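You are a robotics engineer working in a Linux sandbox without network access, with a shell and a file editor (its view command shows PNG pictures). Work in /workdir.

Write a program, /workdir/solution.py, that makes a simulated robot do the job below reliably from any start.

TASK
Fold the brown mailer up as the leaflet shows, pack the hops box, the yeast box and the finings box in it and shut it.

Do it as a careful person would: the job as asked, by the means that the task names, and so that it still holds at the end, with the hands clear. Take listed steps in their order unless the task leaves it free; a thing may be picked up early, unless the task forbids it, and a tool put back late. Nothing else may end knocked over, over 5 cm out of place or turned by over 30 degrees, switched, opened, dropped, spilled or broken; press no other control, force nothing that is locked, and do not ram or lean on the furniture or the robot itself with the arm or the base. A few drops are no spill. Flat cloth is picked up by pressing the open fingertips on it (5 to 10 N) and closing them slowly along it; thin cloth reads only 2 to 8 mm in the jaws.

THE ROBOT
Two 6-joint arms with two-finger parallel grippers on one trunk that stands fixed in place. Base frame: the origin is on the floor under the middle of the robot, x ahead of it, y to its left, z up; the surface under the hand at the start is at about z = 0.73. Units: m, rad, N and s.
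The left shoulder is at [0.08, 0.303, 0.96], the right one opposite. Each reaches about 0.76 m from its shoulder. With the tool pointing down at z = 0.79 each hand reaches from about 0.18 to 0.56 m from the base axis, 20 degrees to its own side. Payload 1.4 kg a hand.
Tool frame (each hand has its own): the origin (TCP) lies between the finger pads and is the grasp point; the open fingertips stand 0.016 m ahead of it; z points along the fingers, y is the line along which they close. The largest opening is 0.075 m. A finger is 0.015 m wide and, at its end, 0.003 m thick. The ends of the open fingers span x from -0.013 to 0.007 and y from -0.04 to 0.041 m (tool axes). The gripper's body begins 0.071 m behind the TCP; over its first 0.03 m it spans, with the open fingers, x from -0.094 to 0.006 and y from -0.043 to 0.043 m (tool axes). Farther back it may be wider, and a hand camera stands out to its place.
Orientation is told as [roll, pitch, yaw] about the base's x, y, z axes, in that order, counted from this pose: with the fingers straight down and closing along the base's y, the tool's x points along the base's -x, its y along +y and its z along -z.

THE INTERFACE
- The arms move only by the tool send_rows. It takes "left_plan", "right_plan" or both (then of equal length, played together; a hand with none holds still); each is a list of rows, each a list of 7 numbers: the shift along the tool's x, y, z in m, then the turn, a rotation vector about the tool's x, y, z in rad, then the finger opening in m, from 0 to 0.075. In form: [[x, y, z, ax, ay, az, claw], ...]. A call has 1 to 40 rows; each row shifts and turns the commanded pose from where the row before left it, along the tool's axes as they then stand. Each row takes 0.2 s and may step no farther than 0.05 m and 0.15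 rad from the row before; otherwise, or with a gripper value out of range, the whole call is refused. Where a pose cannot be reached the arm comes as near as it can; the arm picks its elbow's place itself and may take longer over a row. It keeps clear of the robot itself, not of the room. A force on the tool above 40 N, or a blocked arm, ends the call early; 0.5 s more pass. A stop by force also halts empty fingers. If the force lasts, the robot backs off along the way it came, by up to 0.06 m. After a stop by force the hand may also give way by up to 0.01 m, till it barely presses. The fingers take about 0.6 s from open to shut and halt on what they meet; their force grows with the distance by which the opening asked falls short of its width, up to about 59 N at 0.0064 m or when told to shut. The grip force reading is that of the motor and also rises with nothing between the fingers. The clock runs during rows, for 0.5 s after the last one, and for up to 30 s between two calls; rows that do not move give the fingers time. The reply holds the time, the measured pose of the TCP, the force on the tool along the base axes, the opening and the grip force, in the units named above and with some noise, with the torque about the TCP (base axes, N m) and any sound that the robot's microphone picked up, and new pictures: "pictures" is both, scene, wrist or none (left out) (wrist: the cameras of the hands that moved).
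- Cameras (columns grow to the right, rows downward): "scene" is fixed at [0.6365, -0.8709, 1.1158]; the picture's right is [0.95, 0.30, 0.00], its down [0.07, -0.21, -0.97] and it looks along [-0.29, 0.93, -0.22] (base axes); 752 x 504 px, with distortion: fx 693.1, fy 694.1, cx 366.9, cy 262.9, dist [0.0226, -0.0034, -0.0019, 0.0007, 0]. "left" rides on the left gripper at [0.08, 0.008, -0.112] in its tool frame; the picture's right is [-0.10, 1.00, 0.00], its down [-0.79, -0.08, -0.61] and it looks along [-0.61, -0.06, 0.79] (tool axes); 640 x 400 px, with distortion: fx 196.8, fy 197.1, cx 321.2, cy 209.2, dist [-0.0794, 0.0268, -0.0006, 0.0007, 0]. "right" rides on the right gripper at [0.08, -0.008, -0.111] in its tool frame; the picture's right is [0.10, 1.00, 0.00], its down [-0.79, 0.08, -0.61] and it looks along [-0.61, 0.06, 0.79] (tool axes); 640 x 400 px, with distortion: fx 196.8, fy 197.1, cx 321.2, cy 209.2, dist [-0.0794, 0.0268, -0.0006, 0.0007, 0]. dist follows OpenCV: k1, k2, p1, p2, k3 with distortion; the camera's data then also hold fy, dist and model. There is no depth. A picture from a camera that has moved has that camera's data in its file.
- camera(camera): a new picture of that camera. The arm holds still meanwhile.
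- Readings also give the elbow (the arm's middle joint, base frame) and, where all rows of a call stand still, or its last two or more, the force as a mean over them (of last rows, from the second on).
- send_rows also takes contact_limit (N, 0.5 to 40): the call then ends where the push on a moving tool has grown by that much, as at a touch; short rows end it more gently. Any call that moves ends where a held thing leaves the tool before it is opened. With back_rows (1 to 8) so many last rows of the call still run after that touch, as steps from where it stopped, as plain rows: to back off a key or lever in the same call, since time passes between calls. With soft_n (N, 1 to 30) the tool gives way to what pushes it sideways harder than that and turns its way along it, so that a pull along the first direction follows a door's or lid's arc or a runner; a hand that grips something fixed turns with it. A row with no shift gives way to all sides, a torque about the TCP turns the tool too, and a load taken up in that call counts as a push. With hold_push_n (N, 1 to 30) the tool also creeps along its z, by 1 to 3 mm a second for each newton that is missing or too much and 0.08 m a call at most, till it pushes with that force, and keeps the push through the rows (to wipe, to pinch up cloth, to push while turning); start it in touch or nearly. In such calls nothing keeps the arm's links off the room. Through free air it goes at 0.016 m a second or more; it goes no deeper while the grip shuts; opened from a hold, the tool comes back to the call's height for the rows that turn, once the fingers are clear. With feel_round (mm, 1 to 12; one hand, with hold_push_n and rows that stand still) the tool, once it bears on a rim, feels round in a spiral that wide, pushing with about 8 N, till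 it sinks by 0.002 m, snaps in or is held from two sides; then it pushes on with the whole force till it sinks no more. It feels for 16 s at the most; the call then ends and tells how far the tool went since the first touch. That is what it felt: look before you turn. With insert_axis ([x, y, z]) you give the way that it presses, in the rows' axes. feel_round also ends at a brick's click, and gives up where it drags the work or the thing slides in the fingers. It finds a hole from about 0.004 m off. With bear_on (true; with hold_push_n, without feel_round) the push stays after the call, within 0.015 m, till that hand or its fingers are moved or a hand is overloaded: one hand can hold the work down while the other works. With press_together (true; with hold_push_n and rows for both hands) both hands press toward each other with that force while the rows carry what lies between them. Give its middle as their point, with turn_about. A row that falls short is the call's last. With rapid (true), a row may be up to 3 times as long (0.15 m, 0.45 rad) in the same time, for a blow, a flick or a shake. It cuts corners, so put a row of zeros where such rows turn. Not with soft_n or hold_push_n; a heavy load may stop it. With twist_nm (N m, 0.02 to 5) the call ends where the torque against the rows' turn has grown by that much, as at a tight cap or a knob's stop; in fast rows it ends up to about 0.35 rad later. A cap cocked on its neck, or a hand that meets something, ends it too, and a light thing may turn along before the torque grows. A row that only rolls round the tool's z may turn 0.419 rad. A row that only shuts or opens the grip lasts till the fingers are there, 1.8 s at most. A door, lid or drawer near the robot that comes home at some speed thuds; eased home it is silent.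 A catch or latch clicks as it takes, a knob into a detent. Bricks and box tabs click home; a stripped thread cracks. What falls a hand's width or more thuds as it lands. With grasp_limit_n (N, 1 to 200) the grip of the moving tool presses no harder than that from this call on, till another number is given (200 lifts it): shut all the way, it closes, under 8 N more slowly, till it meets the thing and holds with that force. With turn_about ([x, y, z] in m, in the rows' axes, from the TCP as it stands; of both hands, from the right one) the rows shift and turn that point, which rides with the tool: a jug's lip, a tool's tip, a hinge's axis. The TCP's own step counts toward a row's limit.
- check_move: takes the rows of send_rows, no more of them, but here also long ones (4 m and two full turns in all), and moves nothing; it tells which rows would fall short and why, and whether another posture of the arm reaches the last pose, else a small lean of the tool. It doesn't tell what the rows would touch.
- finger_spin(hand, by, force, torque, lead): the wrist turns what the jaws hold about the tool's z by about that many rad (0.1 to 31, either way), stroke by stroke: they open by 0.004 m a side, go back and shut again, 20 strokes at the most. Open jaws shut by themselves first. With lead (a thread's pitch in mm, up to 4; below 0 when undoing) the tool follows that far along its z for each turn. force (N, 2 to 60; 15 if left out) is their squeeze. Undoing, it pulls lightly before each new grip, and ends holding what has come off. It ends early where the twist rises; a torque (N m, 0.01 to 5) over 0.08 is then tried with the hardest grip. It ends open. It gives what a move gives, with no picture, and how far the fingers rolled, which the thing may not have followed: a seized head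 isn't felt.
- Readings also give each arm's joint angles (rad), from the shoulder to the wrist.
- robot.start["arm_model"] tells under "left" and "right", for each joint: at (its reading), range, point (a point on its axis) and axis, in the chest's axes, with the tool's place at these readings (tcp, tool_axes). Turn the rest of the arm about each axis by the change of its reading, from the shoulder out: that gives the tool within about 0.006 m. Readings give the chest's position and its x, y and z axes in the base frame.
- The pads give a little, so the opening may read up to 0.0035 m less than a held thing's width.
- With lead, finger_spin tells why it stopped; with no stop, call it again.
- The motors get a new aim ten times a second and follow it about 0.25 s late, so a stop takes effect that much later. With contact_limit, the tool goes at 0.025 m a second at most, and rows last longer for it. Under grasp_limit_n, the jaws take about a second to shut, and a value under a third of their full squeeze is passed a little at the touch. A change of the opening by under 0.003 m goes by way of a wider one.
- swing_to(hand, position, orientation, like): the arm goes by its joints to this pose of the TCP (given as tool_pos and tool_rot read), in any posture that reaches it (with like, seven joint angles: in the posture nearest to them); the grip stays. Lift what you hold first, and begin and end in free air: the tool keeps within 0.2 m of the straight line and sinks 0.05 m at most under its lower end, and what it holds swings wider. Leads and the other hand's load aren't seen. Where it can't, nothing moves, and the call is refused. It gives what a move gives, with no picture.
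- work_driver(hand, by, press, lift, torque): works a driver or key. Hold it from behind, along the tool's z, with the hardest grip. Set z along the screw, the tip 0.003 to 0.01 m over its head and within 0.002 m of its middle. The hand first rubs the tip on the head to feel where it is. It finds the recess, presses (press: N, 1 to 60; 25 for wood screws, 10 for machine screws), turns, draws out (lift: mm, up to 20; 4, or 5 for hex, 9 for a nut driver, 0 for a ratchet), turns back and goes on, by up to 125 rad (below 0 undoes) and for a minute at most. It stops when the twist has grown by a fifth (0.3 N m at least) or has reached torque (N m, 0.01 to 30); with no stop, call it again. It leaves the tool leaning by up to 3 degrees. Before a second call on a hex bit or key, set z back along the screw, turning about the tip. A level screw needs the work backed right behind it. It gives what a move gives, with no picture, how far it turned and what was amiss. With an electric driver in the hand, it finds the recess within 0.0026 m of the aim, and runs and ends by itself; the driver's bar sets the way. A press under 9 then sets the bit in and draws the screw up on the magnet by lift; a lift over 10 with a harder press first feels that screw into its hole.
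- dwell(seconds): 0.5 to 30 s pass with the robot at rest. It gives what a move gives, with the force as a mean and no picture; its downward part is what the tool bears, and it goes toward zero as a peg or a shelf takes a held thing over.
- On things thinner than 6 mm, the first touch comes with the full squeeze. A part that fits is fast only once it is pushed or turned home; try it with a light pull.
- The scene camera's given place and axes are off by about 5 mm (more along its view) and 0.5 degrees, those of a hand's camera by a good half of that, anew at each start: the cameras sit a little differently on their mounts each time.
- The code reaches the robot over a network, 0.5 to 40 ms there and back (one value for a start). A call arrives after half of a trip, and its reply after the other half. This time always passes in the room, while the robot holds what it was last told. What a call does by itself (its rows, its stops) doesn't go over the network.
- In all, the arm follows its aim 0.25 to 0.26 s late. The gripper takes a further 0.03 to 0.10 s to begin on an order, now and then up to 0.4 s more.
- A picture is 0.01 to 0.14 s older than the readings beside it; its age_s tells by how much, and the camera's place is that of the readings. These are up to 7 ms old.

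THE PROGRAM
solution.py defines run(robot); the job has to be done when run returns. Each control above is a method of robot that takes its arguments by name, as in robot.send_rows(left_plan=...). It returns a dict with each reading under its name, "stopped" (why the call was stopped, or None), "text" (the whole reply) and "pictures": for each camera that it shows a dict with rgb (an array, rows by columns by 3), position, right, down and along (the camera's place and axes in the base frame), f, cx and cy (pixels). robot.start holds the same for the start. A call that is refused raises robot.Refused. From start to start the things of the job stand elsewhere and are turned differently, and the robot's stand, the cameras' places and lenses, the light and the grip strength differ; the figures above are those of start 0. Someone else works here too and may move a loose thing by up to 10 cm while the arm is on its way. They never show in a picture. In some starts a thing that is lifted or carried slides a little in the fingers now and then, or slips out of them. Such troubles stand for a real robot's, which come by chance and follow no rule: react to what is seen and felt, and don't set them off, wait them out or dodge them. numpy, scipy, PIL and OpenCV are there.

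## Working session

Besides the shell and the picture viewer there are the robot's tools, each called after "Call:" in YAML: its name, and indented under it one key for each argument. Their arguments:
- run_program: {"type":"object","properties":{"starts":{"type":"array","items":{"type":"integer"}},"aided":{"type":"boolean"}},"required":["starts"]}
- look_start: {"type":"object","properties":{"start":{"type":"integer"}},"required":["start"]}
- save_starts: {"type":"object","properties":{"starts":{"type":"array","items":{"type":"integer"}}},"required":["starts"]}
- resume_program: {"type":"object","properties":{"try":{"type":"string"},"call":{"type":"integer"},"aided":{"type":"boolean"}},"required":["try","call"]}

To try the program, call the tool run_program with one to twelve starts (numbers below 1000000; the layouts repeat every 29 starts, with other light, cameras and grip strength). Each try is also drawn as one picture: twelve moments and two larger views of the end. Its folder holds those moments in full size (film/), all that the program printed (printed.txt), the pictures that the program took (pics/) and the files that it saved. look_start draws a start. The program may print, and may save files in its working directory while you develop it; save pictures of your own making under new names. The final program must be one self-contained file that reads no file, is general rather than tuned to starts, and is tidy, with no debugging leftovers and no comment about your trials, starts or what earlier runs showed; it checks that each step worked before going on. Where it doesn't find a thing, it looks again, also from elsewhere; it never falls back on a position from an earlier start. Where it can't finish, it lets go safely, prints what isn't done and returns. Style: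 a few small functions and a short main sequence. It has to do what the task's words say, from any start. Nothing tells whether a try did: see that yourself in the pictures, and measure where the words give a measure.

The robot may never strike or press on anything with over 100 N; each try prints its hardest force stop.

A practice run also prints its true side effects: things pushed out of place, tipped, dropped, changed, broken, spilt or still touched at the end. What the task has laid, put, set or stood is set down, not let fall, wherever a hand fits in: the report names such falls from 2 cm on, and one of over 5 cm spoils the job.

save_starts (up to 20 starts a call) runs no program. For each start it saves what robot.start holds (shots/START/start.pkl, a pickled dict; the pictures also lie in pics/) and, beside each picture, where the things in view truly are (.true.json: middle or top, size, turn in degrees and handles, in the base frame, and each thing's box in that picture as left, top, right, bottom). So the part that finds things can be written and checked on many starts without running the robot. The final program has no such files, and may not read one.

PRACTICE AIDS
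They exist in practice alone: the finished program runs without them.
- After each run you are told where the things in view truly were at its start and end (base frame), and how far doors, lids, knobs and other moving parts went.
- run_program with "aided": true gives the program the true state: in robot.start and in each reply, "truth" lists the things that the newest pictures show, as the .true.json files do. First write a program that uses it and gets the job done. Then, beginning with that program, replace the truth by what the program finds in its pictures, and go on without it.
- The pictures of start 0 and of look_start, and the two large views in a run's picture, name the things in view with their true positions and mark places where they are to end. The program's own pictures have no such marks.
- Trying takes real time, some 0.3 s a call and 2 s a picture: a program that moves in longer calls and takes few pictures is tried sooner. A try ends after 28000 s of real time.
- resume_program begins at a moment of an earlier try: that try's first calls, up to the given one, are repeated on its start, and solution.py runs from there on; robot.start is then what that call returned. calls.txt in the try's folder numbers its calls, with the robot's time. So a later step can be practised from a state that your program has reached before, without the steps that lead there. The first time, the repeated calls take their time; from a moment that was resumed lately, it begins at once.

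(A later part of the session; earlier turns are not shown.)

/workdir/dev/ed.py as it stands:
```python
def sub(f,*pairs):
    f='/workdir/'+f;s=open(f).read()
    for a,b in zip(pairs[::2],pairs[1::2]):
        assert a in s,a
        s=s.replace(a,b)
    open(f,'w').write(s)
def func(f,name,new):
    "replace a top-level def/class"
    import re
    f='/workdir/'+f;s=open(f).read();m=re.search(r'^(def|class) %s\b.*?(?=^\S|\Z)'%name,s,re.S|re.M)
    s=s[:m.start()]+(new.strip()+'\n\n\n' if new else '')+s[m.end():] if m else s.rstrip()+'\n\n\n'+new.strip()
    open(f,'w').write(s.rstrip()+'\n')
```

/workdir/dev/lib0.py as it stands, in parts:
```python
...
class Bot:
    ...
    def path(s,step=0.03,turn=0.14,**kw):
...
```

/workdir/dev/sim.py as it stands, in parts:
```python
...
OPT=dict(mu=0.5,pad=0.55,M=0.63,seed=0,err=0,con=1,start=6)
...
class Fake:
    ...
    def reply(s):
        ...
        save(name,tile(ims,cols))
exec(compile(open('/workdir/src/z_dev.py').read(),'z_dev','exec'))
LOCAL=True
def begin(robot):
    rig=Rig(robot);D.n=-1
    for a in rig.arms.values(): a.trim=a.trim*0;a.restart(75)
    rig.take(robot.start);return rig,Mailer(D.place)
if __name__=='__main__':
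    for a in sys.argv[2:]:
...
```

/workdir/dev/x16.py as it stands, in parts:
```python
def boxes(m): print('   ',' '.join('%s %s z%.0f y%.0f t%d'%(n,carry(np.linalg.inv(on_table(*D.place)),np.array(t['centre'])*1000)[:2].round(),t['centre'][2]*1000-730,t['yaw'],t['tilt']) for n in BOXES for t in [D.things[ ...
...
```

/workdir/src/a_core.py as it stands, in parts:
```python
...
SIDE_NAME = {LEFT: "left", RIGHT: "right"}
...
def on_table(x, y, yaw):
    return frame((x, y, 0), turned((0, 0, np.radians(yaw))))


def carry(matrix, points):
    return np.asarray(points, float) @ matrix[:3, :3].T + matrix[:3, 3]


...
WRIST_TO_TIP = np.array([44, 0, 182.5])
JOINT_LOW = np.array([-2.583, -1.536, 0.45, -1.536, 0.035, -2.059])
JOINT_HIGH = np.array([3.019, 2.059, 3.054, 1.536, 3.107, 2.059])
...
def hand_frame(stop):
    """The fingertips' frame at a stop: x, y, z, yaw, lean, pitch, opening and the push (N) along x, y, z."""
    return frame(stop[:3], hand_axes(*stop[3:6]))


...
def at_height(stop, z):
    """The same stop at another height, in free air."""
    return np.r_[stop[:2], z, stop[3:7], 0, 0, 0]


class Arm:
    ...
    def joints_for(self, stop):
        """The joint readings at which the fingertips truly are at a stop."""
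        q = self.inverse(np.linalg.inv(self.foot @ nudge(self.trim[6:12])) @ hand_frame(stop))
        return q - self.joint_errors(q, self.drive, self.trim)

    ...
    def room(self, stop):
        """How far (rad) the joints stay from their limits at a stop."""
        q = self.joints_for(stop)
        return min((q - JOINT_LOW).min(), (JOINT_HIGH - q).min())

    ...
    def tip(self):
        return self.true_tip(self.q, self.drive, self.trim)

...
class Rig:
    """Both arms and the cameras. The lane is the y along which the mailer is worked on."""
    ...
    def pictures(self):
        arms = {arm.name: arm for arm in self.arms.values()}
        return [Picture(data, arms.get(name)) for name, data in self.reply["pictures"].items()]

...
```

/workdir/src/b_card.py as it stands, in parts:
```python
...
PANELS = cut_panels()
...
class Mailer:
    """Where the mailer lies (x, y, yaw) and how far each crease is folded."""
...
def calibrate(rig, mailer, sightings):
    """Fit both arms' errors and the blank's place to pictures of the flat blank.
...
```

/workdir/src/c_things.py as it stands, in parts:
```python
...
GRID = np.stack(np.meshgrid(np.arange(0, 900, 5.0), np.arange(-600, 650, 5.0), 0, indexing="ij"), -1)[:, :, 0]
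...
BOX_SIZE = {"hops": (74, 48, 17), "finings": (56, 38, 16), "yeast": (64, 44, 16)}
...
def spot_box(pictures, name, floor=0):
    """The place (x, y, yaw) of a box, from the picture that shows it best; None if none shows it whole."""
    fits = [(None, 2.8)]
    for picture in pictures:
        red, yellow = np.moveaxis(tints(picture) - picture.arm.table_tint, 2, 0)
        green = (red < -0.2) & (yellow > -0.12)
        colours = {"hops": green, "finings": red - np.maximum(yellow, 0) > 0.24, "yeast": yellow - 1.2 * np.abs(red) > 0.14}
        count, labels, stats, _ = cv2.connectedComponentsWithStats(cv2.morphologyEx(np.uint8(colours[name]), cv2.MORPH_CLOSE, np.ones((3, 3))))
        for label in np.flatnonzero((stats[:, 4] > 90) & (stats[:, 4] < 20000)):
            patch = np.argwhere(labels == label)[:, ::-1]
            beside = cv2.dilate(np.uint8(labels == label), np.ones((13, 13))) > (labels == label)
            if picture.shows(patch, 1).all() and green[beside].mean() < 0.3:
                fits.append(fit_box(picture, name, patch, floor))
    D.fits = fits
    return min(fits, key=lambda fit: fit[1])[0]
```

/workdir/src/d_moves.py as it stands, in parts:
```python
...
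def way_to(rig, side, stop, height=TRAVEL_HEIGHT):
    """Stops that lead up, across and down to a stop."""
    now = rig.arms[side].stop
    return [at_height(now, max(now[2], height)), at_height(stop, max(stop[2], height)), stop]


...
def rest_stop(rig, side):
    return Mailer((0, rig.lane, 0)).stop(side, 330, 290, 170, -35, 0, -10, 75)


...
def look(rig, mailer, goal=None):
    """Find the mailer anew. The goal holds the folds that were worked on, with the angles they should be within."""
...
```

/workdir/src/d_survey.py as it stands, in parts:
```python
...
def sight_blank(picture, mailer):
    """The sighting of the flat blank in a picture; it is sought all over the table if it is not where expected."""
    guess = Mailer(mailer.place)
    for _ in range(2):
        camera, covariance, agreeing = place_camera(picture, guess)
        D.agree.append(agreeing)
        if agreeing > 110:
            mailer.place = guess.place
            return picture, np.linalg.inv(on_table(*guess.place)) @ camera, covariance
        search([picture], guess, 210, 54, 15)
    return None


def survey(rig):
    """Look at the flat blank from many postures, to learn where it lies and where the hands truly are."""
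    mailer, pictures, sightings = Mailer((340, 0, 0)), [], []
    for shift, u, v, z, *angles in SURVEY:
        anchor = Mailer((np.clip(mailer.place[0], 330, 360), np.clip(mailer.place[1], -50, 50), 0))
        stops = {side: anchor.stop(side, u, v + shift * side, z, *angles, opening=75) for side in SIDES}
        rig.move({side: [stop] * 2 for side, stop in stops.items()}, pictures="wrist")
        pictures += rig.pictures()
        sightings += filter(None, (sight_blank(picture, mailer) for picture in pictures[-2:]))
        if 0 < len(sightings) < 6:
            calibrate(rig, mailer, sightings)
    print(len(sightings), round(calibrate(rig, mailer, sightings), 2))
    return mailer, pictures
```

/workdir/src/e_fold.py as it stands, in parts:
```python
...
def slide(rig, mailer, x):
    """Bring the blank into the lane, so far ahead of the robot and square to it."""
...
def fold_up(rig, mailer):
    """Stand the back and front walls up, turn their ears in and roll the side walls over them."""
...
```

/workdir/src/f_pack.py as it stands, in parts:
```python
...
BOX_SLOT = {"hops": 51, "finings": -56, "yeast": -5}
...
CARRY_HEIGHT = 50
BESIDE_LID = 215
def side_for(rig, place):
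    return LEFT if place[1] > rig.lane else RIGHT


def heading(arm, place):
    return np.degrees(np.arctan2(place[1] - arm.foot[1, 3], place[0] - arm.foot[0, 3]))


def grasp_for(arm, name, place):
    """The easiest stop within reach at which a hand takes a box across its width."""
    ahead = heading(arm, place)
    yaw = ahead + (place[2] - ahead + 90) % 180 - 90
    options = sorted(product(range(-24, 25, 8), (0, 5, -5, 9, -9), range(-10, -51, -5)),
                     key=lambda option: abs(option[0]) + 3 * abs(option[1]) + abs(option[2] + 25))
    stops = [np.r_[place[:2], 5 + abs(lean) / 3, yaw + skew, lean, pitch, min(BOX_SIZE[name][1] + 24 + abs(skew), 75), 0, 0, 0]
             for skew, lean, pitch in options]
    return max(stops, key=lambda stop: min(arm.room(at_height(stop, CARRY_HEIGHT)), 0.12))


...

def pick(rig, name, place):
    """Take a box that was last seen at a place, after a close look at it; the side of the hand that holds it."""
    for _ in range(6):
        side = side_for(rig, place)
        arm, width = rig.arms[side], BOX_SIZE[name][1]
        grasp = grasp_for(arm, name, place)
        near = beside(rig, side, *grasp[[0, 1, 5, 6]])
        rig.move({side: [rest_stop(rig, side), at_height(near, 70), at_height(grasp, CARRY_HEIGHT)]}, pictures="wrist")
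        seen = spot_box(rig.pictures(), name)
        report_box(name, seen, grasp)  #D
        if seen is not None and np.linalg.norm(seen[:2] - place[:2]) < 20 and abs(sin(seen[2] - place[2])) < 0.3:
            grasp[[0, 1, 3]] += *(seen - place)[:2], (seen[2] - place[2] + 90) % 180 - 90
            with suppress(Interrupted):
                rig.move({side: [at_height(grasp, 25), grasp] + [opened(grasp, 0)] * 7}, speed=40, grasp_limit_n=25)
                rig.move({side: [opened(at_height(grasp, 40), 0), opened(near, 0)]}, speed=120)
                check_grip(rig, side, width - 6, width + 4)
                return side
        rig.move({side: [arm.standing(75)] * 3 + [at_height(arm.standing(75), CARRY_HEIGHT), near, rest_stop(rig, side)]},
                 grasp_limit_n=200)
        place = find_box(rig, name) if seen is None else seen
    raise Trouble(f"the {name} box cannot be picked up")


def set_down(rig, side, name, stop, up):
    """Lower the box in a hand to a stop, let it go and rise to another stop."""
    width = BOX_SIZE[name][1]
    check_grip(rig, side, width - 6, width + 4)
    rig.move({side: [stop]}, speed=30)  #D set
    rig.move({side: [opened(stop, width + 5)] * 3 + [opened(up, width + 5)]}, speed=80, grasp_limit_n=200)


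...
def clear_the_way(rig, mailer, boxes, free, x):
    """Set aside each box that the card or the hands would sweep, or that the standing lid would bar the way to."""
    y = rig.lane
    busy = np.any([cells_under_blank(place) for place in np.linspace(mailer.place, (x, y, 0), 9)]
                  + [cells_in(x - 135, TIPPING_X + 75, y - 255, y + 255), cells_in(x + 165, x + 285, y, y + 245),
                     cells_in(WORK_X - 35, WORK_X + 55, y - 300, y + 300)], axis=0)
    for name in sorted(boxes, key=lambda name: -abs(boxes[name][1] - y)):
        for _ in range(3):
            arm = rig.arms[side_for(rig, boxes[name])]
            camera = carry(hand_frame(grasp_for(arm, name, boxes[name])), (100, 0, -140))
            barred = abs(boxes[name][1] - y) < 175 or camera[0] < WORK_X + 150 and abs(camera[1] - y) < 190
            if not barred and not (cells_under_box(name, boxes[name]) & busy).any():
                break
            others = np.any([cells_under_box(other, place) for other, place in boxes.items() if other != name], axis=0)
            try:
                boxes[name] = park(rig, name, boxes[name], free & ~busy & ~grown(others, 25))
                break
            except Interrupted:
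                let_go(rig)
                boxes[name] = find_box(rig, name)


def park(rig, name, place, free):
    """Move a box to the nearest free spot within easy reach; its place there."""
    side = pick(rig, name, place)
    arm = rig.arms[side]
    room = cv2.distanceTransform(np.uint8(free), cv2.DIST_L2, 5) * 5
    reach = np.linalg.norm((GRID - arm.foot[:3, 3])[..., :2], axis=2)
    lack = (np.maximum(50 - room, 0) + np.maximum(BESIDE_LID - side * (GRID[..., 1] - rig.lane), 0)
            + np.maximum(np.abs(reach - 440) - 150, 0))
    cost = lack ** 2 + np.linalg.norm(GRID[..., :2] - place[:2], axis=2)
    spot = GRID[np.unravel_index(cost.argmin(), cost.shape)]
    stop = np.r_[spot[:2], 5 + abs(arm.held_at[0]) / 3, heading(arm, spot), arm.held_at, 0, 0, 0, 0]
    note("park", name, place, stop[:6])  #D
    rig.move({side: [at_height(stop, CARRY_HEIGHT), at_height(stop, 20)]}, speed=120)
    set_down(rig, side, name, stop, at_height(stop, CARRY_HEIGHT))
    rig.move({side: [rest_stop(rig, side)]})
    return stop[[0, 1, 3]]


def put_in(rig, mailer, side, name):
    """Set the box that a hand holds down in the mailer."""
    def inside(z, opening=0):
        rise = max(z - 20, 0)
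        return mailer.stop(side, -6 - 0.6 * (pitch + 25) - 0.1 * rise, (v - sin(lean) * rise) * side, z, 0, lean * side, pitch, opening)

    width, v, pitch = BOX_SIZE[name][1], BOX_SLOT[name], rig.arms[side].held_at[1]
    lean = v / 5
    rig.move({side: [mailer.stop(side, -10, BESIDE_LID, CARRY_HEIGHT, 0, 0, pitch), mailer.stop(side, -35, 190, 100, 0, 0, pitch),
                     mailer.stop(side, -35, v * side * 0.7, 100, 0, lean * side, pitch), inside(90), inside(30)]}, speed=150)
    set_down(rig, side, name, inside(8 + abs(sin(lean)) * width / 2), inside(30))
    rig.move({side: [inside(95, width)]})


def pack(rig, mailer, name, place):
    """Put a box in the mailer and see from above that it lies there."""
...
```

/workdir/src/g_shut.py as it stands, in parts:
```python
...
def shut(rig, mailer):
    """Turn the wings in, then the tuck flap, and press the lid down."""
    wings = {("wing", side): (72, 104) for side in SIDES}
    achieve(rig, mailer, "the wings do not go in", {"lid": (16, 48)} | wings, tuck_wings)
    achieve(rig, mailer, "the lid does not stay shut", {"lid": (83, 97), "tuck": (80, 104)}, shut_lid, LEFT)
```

```bash
cd /workdir/dev && python - <<'E'
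from ed import *
F='src/f_pack.py'
func(F,'grasp_for','''
def grasp_for(arm, name, place, goal=None):
    """The easiest stop at which a hand can take a box across its width, and then set it down at a goal."""
    def room(stop):
        ends = [stop] if goal is None else [stop, np.r_[goal[:2], 0, goal[2], 0, stop[5:]]]
        return min(0.12, *(arm.room(at_height(end, z)) for end in ends for z in (5, CARRY_HEIGHT)))

    ahead = heading(arm, place)
    yaw = ahead + (place[2] - ahead + 90) % 180 - 90
    options = sorted(product(range(-24, 25, 8), (0, 5, -5, 9, -9), range(10, -51, -5)),
                     key=lambda option: abs(option[0]) + 3 * abs(option[1]) + abs(option[2] + 25))
    return max((np.r_[place[:2], 5 + abs(lean) / 3, yaw + skew, lean, pitch, min(BOX_SIZE[name][1] + 24 + abs(skew), 75), 0, 0, 0]
                for skew, lean, pitch in options), key=room)
''')
func(F,'park','''
def park(rig, name, place, free):
    """Move a box to the nearest free spot within easy reach; its place there."""
    arm = rig.arms[side_for(rig, place)]
    room = cv2.distanceTransform(np.uint8(free), cv2.DIST_L2, 5) * 5
    reach = np.linalg.norm((GRID - arm.foot[:3, 3])[..., :2], axis=2)
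    lack = (np.maximum(50 - room, 0) + np.maximum(BESIDE_LID - arm.side * (GRID[..., 1] - rig.lane), 0)
            + np.maximum(np.abs(reach - 470) - 130, 0) + np.maximum(330 - GRID[..., 0], 0))
    cost = lack ** 2 + np.linalg.norm(GRID[..., :2] - place[:2], axis=2)
    spot = GRID[np.unravel_index(cost.argmin(), cost.shape)]
    goal = np.r_[spot[:2], heading(arm, spot)]
    note("park", name, place, goal, lack.ravel()[cost.argmin()])  #D
    side = pick(rig, name, place, goal)
    stop = np.r_[goal[:2], 5, goal[2], 0, rig.arms[side].stop[5:]]
    rig.move({side: [at_height(stop, CARRY_HEIGHT), at_height(stop, 20)]}, speed=120)
    set_down(rig, side, name, stop, at_height(stop, CARRY_HEIGHT))
    rig.move({side: [rest_stop(rig, side)]})
    return goal
''')
sub(F,'def pick(rig, name, place):','def pick(rig, name, place, goal=None):','grasp = grasp_for(arm, name, place)','grasp = grasp_for(arm, name, place, goal)','rig.arms[side].held_at[1]','rig.arms[side].stop[5]',
'''            camera = carry(hand_frame(grasp_for(arm, name, boxes[name])), (100, 0, -140))
            barred = abs(boxes[name][1] - y) < 175 or camera[0] < WORK_X + 150 and abs(camera[1] - y) < 190
''','''            grasp = grasp_for(arm, name, boxes[name])
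            camera = carry(hand_frame(grasp), CAMERA_END)
            barred = abs(grasp[1] - y) < 175 or abs(grasp[5] + 30) > 10 or camera[0] < WORK_X + 150 and abs(camera[1] - y) < 190
''')
sub('src/a_core.py','''        """How far (rad) the joints stay from their limits at a stop."""
        q = self.joints_for(stop)
        return min((q - JOINT_LOW).min(), (JOINT_HIGH - q).min())''','''        """How far (rad) the joints stay from their limits at a stop, and the camera (dm) from the robot's chest."""
        q = self.joints_for(stop)
        camera = carry(hand_frame(stop), CAMERA_END)
        return min(*(q - JOINT_LOW), *(JOINT_HIGH - q), (np.abs(camera) - CHEST_CORNER).max() / 100)''',
'JOINT_LOW =','CAMERA_END = (100, 0, -135)\nCHEST_CORNER = (165, 385, 150)\nJOINT_LOW =')
sub('src/d_survey.py','        D.agree.append(agreeing)\n','','print(len(sightings), round(calibrate(rig, mailer, sightings), 2))','quality = calibrate(rig, mailer, sightings)\n    note("survey", len(sightings), round(quality, 2))  #D')
sub('src/c_things.py','D.fits = fits','D.fits = fits  #D')
E
cat > ../src/z_dev.py <<'E'

# ---- dev
LOCAL=False
import os,pickle,time,traceback,sys,linecache,itertools
np.set_printoptions(precision=1,suppress=True,linewidth=220)
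START=int(os.getcwd().split('start')[-1].split('/')[0]) if 'start' in os.getcwd() else -1
RUN=os.path.basename(os.getcwd())
TN={'front wall':'front','back wall':'back','lid':'lid','tuck flap':'tuck'}
for _s in SIDES:
    for _a,_b in (('front ear','front ear'),('back ear','back ear'),('outer wall','outer'),('wall top','top'),('inner wall','inner'),('lid wing','wing')): TN[SIDE_NAME[_s]+' '+_a]=(_b,_s)
def short(k): return k[:2].upper() if isinstance(k,str) else SIDE_NAME[k[1]][0]+''.join(w[0] for w in k[0].split())
class D:
    log=[];folds=dict.fromkeys(PANELS,0.0);place=np.zeros(3);tilt=0;z=0;n=0;things={};seen=set();G=np.eye(4);m=None;rig=None;probe='scene';boxes={}
def gauged(t,off=0):
    F=D.G@on_table(t['centre'][0]*1000,t['centre'][1]*1000,t['yaw']+off);return np.r_[F[:2,3],np.degrees(np.arctan2(F[1,0],F[0,0]))]
def note(*a):
    a=[x.round().astype(int) if isinstance(x,np.ndarray) else x for x in a]
    print(D.n,*a,**({} if LOCAL else dict(file=open('notes.txt','a'))))
_take=Rig.take
def take(self,reply):
    _take(self,reply);D.n+=1;D.rig=self;D.seen=set()
    if 'truth' in reply and (reply['pictures'] or LOCAL):
        for t in reply['truth']:
            n=t['name'].replace('brown mailer ','');D.things[n]=t;D.seen.add(TN.get(n,n))
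            if n in TN: D.folds[TN[n]]=t['now']
            if n=='brown mailer': D.place=gauged(t,90);D.tilt=t['tilt'];D.z=t['centre'][2]*1000-731
    extra=[l for l in reply['text'].split('\n') if l and not l.startswith(('t:','left_','right_','chest','left joints','right joints','stops so far'))]
    if extra: note('  #',' / '.join(extra).replace('approached as far as the arm can: ','')[:200])
    D.log.append(dict(n=D.n,t=reply['t'],folds=dict(D.folds),place=D.place,tilt=D.tilt,z=D.z,seen=D.seen,pictures=self.pictures(),tips={s:a.tip for s,a in self.arms.items()},stops={s:a.stop for s,a in self.arms.items()},opening={s:a.opening for s,a in self.arms.items()},force={s:reply[a.name+'_ft_force'] for s,a in self.arms.items()},things=dict(D.things)))
Rig.take=take
_move=Rig.move
def move(self,ways,**kw):
    f=sys._getframe(1);line=linecache.getline(f.f_code.co_filename,next(itertools.islice(f.f_code.co_positions(),f.f_lasti//2,None))[1]);tag=line.partition('#D ')[2].strip()
    if tag and D.probe and 'pictures' not in kw: kw['pictures']=D.probe
    _move(self,ways,**kw)
    if tag: show(self,D.m,tag,*[s for s in SIDES if s in ways or self.arms[s].stop[7:].any()])
Rig.move=move
def show(rig,m,tag,*sides):
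    M=np.linalg.inv(on_table(*m.place));out=[]
    for s in sides:
        a=rig.arms[s];out.append('%s e%s w%.0f F%.0f'%(a.name[0],(M[:3,:3]@(a.tip[:3,3]-a.stop[:3])).round(0).astype(int),a.opening,np.linalg.norm(rig.reply[a.name+'_ft_force'])))
    if 'brown mailer' in D.seen: out+=['m',np.r_[carry(M,[*D.place[:2],0])[:2],D.place[2]-m.place[2]]]+(['tilt',D.tilt] if D.tilt else [])
    note(' ',tag,*out,' '.join('%s=%.0f'%(short(k),v) for k,v in D.folds.items() if k in D.seen and abs(v)>2.5 and not (k[0] in ('front ear','back ear','outer','top','inner') and abs(v-90)<7)))
def report(m,share,ranges):
    D.m=m;D.log[-1]['m']=(m.place,dict(m.folds))
    note('look t%d %.2f'%(D.rig.reply['t'],share),m.place,*(['err',m.place-D.place] if 'brown mailer' in D.seen else []),' '.join('%s %.0f%s'%(short(k),m.folds[k],'(%+.0f)'%(m.folds[k]-D.folds[k]) if k in D.seen and abs(m.folds[k]-D.folds[k])>2.5 else '') for k in ranges))
    if not LOCAL: pickle.dump(({s:a.__dict__ for s,a in D.rig.arms.items()},D.rig.lane,D.G,D.folds,m.__dict__,D.things),open('state_%d.pkl'%D.n,'wb'))
def report_box(name,seen,ref):
    t=D.things.get(name+' box');e=None
    if seen is not None and name+' box' in D.seen: e=seen-gauged(t);e[2]=(e[2]+90)%180-90
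    note(name,seen,'err',e,ref[:7])
def restore(robot,run,n):
    import glob
    rig=Rig(robot);m=D.m=Mailer((0,0,0));A,rig.lane,D.G,D.folds,m.__dict__,D.things=pickle.load(open(glob.glob('/workdir/runs/%03d_start%d/state_%d.pkl'%(run,START,n))[0],'rb'))
    for s in SIDES: rig.arms[s].__dict__.update(A[s])
    D.n=n-1;rig.take(robot.start);return rig,m
_survey=survey
def survey(rig):
    m,P=_survey(rig);D.m=m
    if 'brown mailer' in D.things: D.G=np.eye(4);D.G=on_table(*m.place)@np.linalg.inv(on_table(*gauged(D.things['brown mailer'],90)));D.place=m.place.copy()
    pickle.dump(({s:a.trim for s,a in rig.arms.items()},m.place,[freeze(p) for p in P]),open('/workdir/cache/cal2_%d.pkl'%START,'wb'))
    for e in D.log: e['pictures']=[]
    return m,P
def freeze(p): return dict(rgb=p.rgb,lens=p.lens,distortion=p.distortion,mount=p.camera(),name=p.arm.name if p.arm else 'scene')
job=run
def run(robot):
    try: trial(robot)
    except Exception: traceback.print_exc(limit=-2)
    pickle.dump([{**e,'pictures':[freeze(p) for p in e['pictures']]} for e in D.log],open('log.pkl','wb'))
E
python - <<'E'
from ed import *
sub('dev/sim.py','''if __name__=='__main__':''','''def look(rig,m,goal=None):
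    a=Mailer((np.clip(m.place[0],340,420),np.clip(m.place[1],-80,80),0));rig.move({s:way_to(rig,s,a.stop(s,*VIEWS[0],75),100) for s in SIDES})
    m.place=D.place+RNG.normal(size=3)*OPT.get('see',0)*(1,1,.3);m.folds={k:v+RNG.normal()*OPT.get('see',0) for k,v in D.folds.items()};report(m,1,['back','lid','front',*[k for k in goal or {} if k not in('back','lid','front')]])
RNG=np.random.default_rng(1)
def spot_box(P,name,floor=0): return gauged(D.things[name+' box'])
BOXES={n:(*BOX_SIZE[n],BOX_SLOT[n]) for n in BOX_SLOT}
if __name__=='__main__':''',"'z_dev','exec'","'/workdir/src/z_dev.py','exec'","rig.take(robot.start);return rig,Mailer(D.place)","rig.take(robot.start);rig.lane=OPT.get('lane',0);D.m=Mailer(D.place);return rig,D.m")
E
cat > x21.py <<'E'
def trial(robot):
    if not LOCAL: return job(robot)
    rig,m=begin(robot);slide(rig,m,OPT.get('x1',325));fold_up(rig,m)
    if OPT.get('boxes'):
        for n in BOX_SLOT: pack(rig,m,n,spot_box(0,n))
    shut(rig,m)
E
time ./par "x21" "340 -30 8 boxes=1 con=0" "265 60 0 lane=70 x1=265 con=0"
```

```text
== 340 -30 8 boxes=1 con=0
Traceback (most recent call last):
  File "/workdir/src/e_fold.py", line 265, in fold_up
    achieve(rig, mailer, "a side wall does not lock", wall, roll_side, side)
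    ~~~~~~~^^^^^^^^^^^^^^^^^^^^^^^^^^^^^^^^^^^^^^^^^^^^^^^^^^^^^^^^^^^^^^^^^
  File "/workdir/src/d_moves.py", line 108, in achieve
    raise Trouble(complaint)
Trouble: a side wall does not lock
4 look t10 1.00 [322   5  -1] err [0 0 0] BA -0 LI 0 FR 0
8   lifted l e[ 0  0 -1] w60 F0 r e[-3 -2  0] w-0 F0 m [1 0 0] lw=39
10 look t25 1.00 [319   6  -2] err [0 0 0] BA -0 LI 0 FR 0 lw 11
14   pinched l e[ 2  1 -1] w3 F0 r e[-2 -2  0] w66 F0 m [1 1 0] BA=51 LI=10 lw=15
18   over l e[-3 -1  4] w3 F0 r e[-1  0  0] w66 F0 m [-5 -1  1] BA=133 LI=-27 lbe=-3 lw=-16
22 look t66 1.00 [315   4  -2] err [0 0 0] BA 70 LI -6 FR -0
26 look t76 1.00 [407  -1   1] err [0 0 0] BA 59 LI -9 FR -0
28   tipped l e[0 0 0] w-0 F0 m [1 0 0] tilt 11 BA=56 LI=-9
29   pinched r e[2 0 2] w3 F0 m [-4 -2 -1] tilt 5 FR=46 BA=50 LI=-9
31   bent r e[0 0 1] w3 F0 m [4 0 1] tilt 8 FR=100 BA=59 LI=-9
33   # !beamR 8
34 look t101 1.00 [359   0   0] err [0 0 0] BA 63 LI -8 FR 53
37   lid held l e[ 0  0 -1] w3 F0 m [-11  -1   0] FR=51 BA=79 LI=3
39   over l e[ 1  1 -1] w3 F0 r e[-15  -2  -6] w-0 F0 m [-2 -1  1] FR=134 BA=87 LI=-6 lfe=-3 rfe=-3
41   stood l e[-2  2 -2] w3 F0 r e[0 0 0] w0 F0 m [10  0  0] FR=79 BA=100 LI=-19
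43 look t136 1.00 [401   0   0] err [0 0 0] BA 70 LI -6 FR 78
48   ear l e[-2  1  0] w66 F0 r e[ 0 -1 -1] w-0 F0 m [0 0 0] FR=78 BA=63 LI=-7 lw=5 rbe=151
52   # !arms -12
52   ear l e[-2  0  0] w66 F0 r e[ 2 -1  0] w3 F0 m [ 1 -1  0] FR=78 BA=62 LI=-8 lw=5 rfe=157
54   # !arms -10
55 look t185 1.00 [402  -2   1] err [0 0 0] BA 62 LI -8 FR 76 rbe 90 rfe 90
60   ear l e[0 1 0] w-0 F0 r e[-3 -1  0] w66 F0 m [1 0 0] FR=76 BA=58 LI=-8 lbe=152 lw=5
64   # !arms -10
64   ear l e[4 5 1] w3 F0 r e[-3  1  0] w66 F0 m [3 3 0] FR=75 BA=58 LI=-9 lfe=157 lw=5
66   # !arms -11
67 look t234 1.00 [405   1   0] err [0 0 0] BA 57 LI -9 FR 72 lbe 87 lfe 90
70   lid held r e[ 0  0 -1] w3 F0 m [-1  2  0] FR=72 BA=88 LI=-5 lw=3
72   tilted r e[ 0 -1 -1] w3 F0 m [ 1  2 -2] tilt 9 FR=72 BA=86 LI=-6 lw=3 ro=8
74   under l e[0 0 0] w-0 F0 r e[ 1 -1 -1] w3 F0 m [-2  2  0] FR=72 BA=86 LI=-4 lo=22 lt=10 li=9 lw=3
76   rolled l e[  5 -16  31] w47 F0 r e[ 4 -3 -1] w3 F0 m [ 0  1 -1] FR=72 BA=84 lbe=102 lt=15 li=106 lw=3
77   down l e[  8 -21  34] w48 F0 r e[ 5 -5 -1] w3 F0 m [ 2  0 -2] FR=71 BA=85 LI=-3 lbe=104 lt=14 li=107 lw=3
77 interrupted roll_side
80 look t267 1.00 [388   3  -1] err [0 0 0] BA 66 LI -7 FR 71 lo 49 lt 19 li 57
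83   lid held r e[ 0  0 -1] w3 F0 m [-6  1  0] FR=71 BA=84 lo=47 lt=19 li=57
85   tilted r e[ 0 -1 -1] w3 F0 m [-3  1 -2] tilt 9 FR=71 BA=83 LI=-3 lo=47 lt=19 li=57 ro=8
87   under l e[ 0 -1  1] w0 F0 r e[ 0 -1 -1] w3 F0 m [-7  1  0] FR=71 BA=84 lo=47 lt=19 li=57
89   rolled l e[ 1 -2  1] w14 F0 r e[ 2 -2 -1] w3 F0 m [-6  0 -1] FR=78 BA=82 lo=30 lt=44 li=129
90   down l e[ 1 -1  1] w3 F0 r e[ 2 -2 -1] w3 F0 m [-6  0 -1] FR=78 BA=82 lo=36 lt=44 li=131
90 interrupted roll_side
93 look t300 1.00 [386   0  -1] err [0 0 0] BA 68 LI -6 FR 77 lo 40 lt 22 li 75
96   lid held r e[ 0  0 -1] w3 F0 m [-8  1  0] FR=77 BA=82 lo=38 lt=21 li=74
98   tilted r e[ 0 -1 -1] w3 F0 m [-4  0 -2] tilt 9 FR=76 BA=82 lo=38 lt=21 li=74 ro=8
100   under l e[ 0 -1  1] w0 F0 r e[ 0 -1 -1] w3 F0 m [-7  0  0] FR=77 BA=83 lo=38 lt=21 li=74
102   rolled l e[ 1 -1  1] w14 F0 r e[ 1 -1 -1] w3 F0 m [-7  0  0] FR=77 BA=82 lo=29 lt=42 li=132
103   down l e[ 1 -1  1] w3 F0 r e[ 1 -1 -1] w3 F0 m [-7  0  0] FR=77 BA=82 lo=31 lt=42 li=133
103 interrupted roll_side
106 look t333 1.00 [385   0  -1] err [0 0 0] BA 66 LI -7 FR 77 lo 38 lt 22 li 78
sim 333 s in 97 s
== 265 60 0 lane=70 x1=265 con=0
Traceback (most recent call last):
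  File "/workdir/src/e_fold.py", line 265, in fold_up
    achieve(rig, mailer, "a side wall does not lock", wall, roll_side, side)
    ~~~~~~~^^^^^^^^^^^^^^^^^^^^^^^^^^^^^^^^^^^^^^^^^^^^^^^^^^^^^^^^^^^^^^^^^
  File "/workdir/src/d_moves.py", line 108, in achieve
    raise Trouble(complaint)
Trouble: a side wall does not lock
4   lifted l e[-1  1 -1] w60 F0 r e[-3 -2  0] w-0 F0 m [1 0 0] lw=39
6 look t14 1.00 [262  61  -1] err [0 0 0] BA -0 LI 0 FR 0 lw 11
10   pinched l e[ 2  1 -2] w3 F0 r e[-2 -3  0] w66 F0 m [1 1 0] BA=51 LI=10 lw=15
14   # !LJ6 -11
14   over l e[-2 -1  3] w3 F0 r e[-1  0  0] w66 F0 m [-4 -1  1] BA=134 LI=-27 lbe=-3 lw=-16 rbe=-3
16   # !LJ6 -5
17   # !LJ6 -4
18   # !LJ6 -4
18 look t56 1.00 [258  60  -1] err [0 0 0] BA 69 LI -6 FR -0
22 look t66 1.00 [390  71   7] err [0 0 0] BA 55 LI -9 FR 0
26 look t74 1.00 [396  70   4] err [0 0 0] BA 59 LI -9 FR 0
30 look t82 1.00 [399  70   3] err [0 0 0] BA 59 LI -9 FR 0
32   tipped l e[0 0 0] w-0 F0 m [2 0 0] tilt 12 BA=57 LI=-9
33   pinched r e[2 0 2] w3 F0 m [-4 -2 -1] tilt 6 FR=46 BA=50 LI=-10
35   bent r e[0 0 1] w3 F0 m [4 0 1] tilt 8 FR=99 BA=59 LI=-9
37   # !beamR 2
38 look t108 1.00 [351  70   0] err [0 0 0] BA 63 LI -8 FR 53
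41   lid held l e[ 1  0 -1] w3 F0 m [-9 -1  0] FR=51 BA=80
43   over l e[-1  1 -1] w3 F0 r e[-13  -2  -5] w-0 F0 m [-1 -2  1] FR=134 BA=90 LI=-9 lfe=-3 rfe=-3
45   stood l e[-2  1 -2] w3 F0 r e[0 0 0] w0 F0 m [12 -1  0] FR=79 BA=101 LI=-20
47 look t143 1.00 [403  69   0] err [0 0 0] BA 71 LI -6 FR 78
52   ear l e[-3  1  0] w66 F0 r e[ 0 -1 -1] w-0 F0 m [0 0 0] FR=78 BA=64 LI=-7 lw=5 rbe=151
56   # !arms -10
56   ear l e[-3  0  0] w66 F0 r e[ 1 -1  0] w3 F0 m [ 0 -1  0] FR=78 BA=62 LI=-8 lw=5 rfe=157
58   # !arms -9
59 look t192 1.00 [404  68   1] err [0 0 0] BA 62 LI -8 FR 76 rbe 90 rfe 90
64   ear l e[0 1 0] w-0 F0 r e[-2 -1  0] w66 F0 m [1 0 0] FR=77 BA=58 LI=-8 lbe=152 lw=5
68   # !arms -9
68   ear l e[4 6 1] w3 F0 r e[-2  1  0] w66 F0 m [3 3 0] FR=75 BA=57 LI=-9 lfe=157 lw=5
70   # !arms -11
71 look t241 1.00 [407  71   0] err [0 0 0] BA 58 LI -9 FR 73 lbe 87 lfe 90
74   lid held r e[ 0  0 -1] w3 F0 m [0 2 0] FR=73 BA=88 LI=-6 lw=3
76   tilted r e[ 1  0 -1] w3 F0 m [ 2  2 -2] tilt 9 FR=73 BA=86 LI=-6 lw=3 ro=8
78   under l e[0 0 0] w-0 F0 r e[ 1 -1 -1] w3 F0 m [-2  2  0] FR=73 BA=86 LI=-4 lo=22 lt=10 li=9 lw=3
80   rolled l e[  7 -15  29] w46 F0 r e[ 3 -2 -1] w3 F0 m [ 0  1 -1] FR=72 BA=85 lbe=101 lt=17 li=108 lw=3
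81   down l e[ 11 -21  29] w50 F0 r e[ 4 -4  0] w3 F0 m [ 2  0 -1] FR=71 BA=85 LI=-3 lbe=102 lt=15 li=109
81 interrupted roll_side
84 look t274 1.00 [389  73  -1] err [0 0 0] BA 66 LI -7 FR 71 lo 49 lt 20 li 58
87   lid held r e[ 1  0 -1] w3 F0 m [-5  1  0] FR=71 BA=85 LI=-3 lo=47 lt=20 li=58
89   tilted r e[ 0  0 -1] w3 F0 m [-2  1 -2] tilt 9 FR=71 BA=84 LI=-4 lo=47 lt=20 li=58 ro=8
91   under l e[ 0 -1  1] w0 F0 r e[ 1 -1 -1] w3 F0 m [-5  1  0] FR=71 BA=84 lo=47 lt=20 li=58
93   rolled l e[ 2 -2  1] w14 F0 r e[ 3 -2 -1] w3 F0 m [-5  0  0] FR=77 BA=82 lo=30 lt=45 li=128
94   down l e[ 2 -1  1] w3 F0 r e[ 3 -2 -1] w3 F0 m [-5  0  0] FR=77 BA=82 lo=35 lt=45 li=130
94 interrupted roll_side
97 look t307 1.00 [387  70  -1] err [0 0 0] BA 65 LI -7 FR 77 lo 41 lt 22 li 75
100   lid held r e[ 1  0 -1] w3 F0 m [-6  1  0] FR=77 BA=84 lo=39 lt=22 li=74
102   tilted r e[ 0  0 -1] w3 F0 m [-3  1 -2] tilt 9 FR=76 BA=83 LI=-3 lo=39 lt=22 li=74 ro=8
104   under l e[ 0 -1  1] w0 F0 r e[ 1 -1 -1] w3 F0 m [-6  1  0] FR=76 BA=83 lo=39 lt=21 li=74
106   rolled l e[ 2 -1  1] w14 F0 r e[ 2 -1 -1] w3 F0 m [-6  0  0] FR=78 BA=82 lo=29 lt=43 li=131
107   down l e[ 2 -1  1] w3 F0 r e[ 2 -1 -1] w3 F0 m [-6  1  0] FR=78 BA=82 lo=32 lt=43 li=133
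107 interrupted roll_side
110 look t340 1.00 [386  70  -1] err [0 0 0] BA 66 LI -7 FR 77 lo 39 lt 22 li 78
sim 340 s in 83 s
real	1m37.866s
user	2m59.972s
sys	0m0.145s
```

```bash
cd /workdir; ls; ls src dev; wc src/*
```

```text
__pycache__
cache
dev
mk
pics
runs
shots
solution.py
src
src_048
start0
v
dev:
an1.py
an2.py
an3.py
an4.py
an5.py
an6.py
an7.py
common.py
e1.py
e2.py
e3.py
e4.py
e5.py
e6.py
e7.py
e8.py
ed.py
fit0.py
fk.txt
geo.py
kin.py
lib0.py
load.py
par
pics.py
shot.py
sim.py
t1.py
t10.py
t11.py
t12.py
t13.py
t14.py
t15.py
t16.py
t17.py
t2.py
t3.py
t4.py
t5.py
t6.py
t7.py
t8.py
t9.py
tr.py
x1.py
x10.py
x11.py
x12.py
x13.py
x14.py
x15.py
x16.py
x17.py
x2.py
x20.py
x21.py
x3.py
x4.py
x5.py
x6.py
x7.py
x8.py
x9.py

src:
a_core.py
b_card.py
c_things.py
d_moves.py
d_survey.py
e_fold.py
f_pack.py
g_shut.py
h_main.py
z_dev.py
  308  1717 13674 src/a_core.py
  286  2019 16182 src/b_card.py
   83   532  4387 src/c_things.py
  108   670  5195 src/d_moves.py
   36   290  1970 src/d_survey.py
  266  1931 14037 src/e_fold.py
  172  1157  8687 src/f_pack.py
   71   668  4562 src/g_shut.py
   36   179  1528 src/h_main.py
   69   333  4965 src/z_dev.py
 1435  9496 75187 total
```

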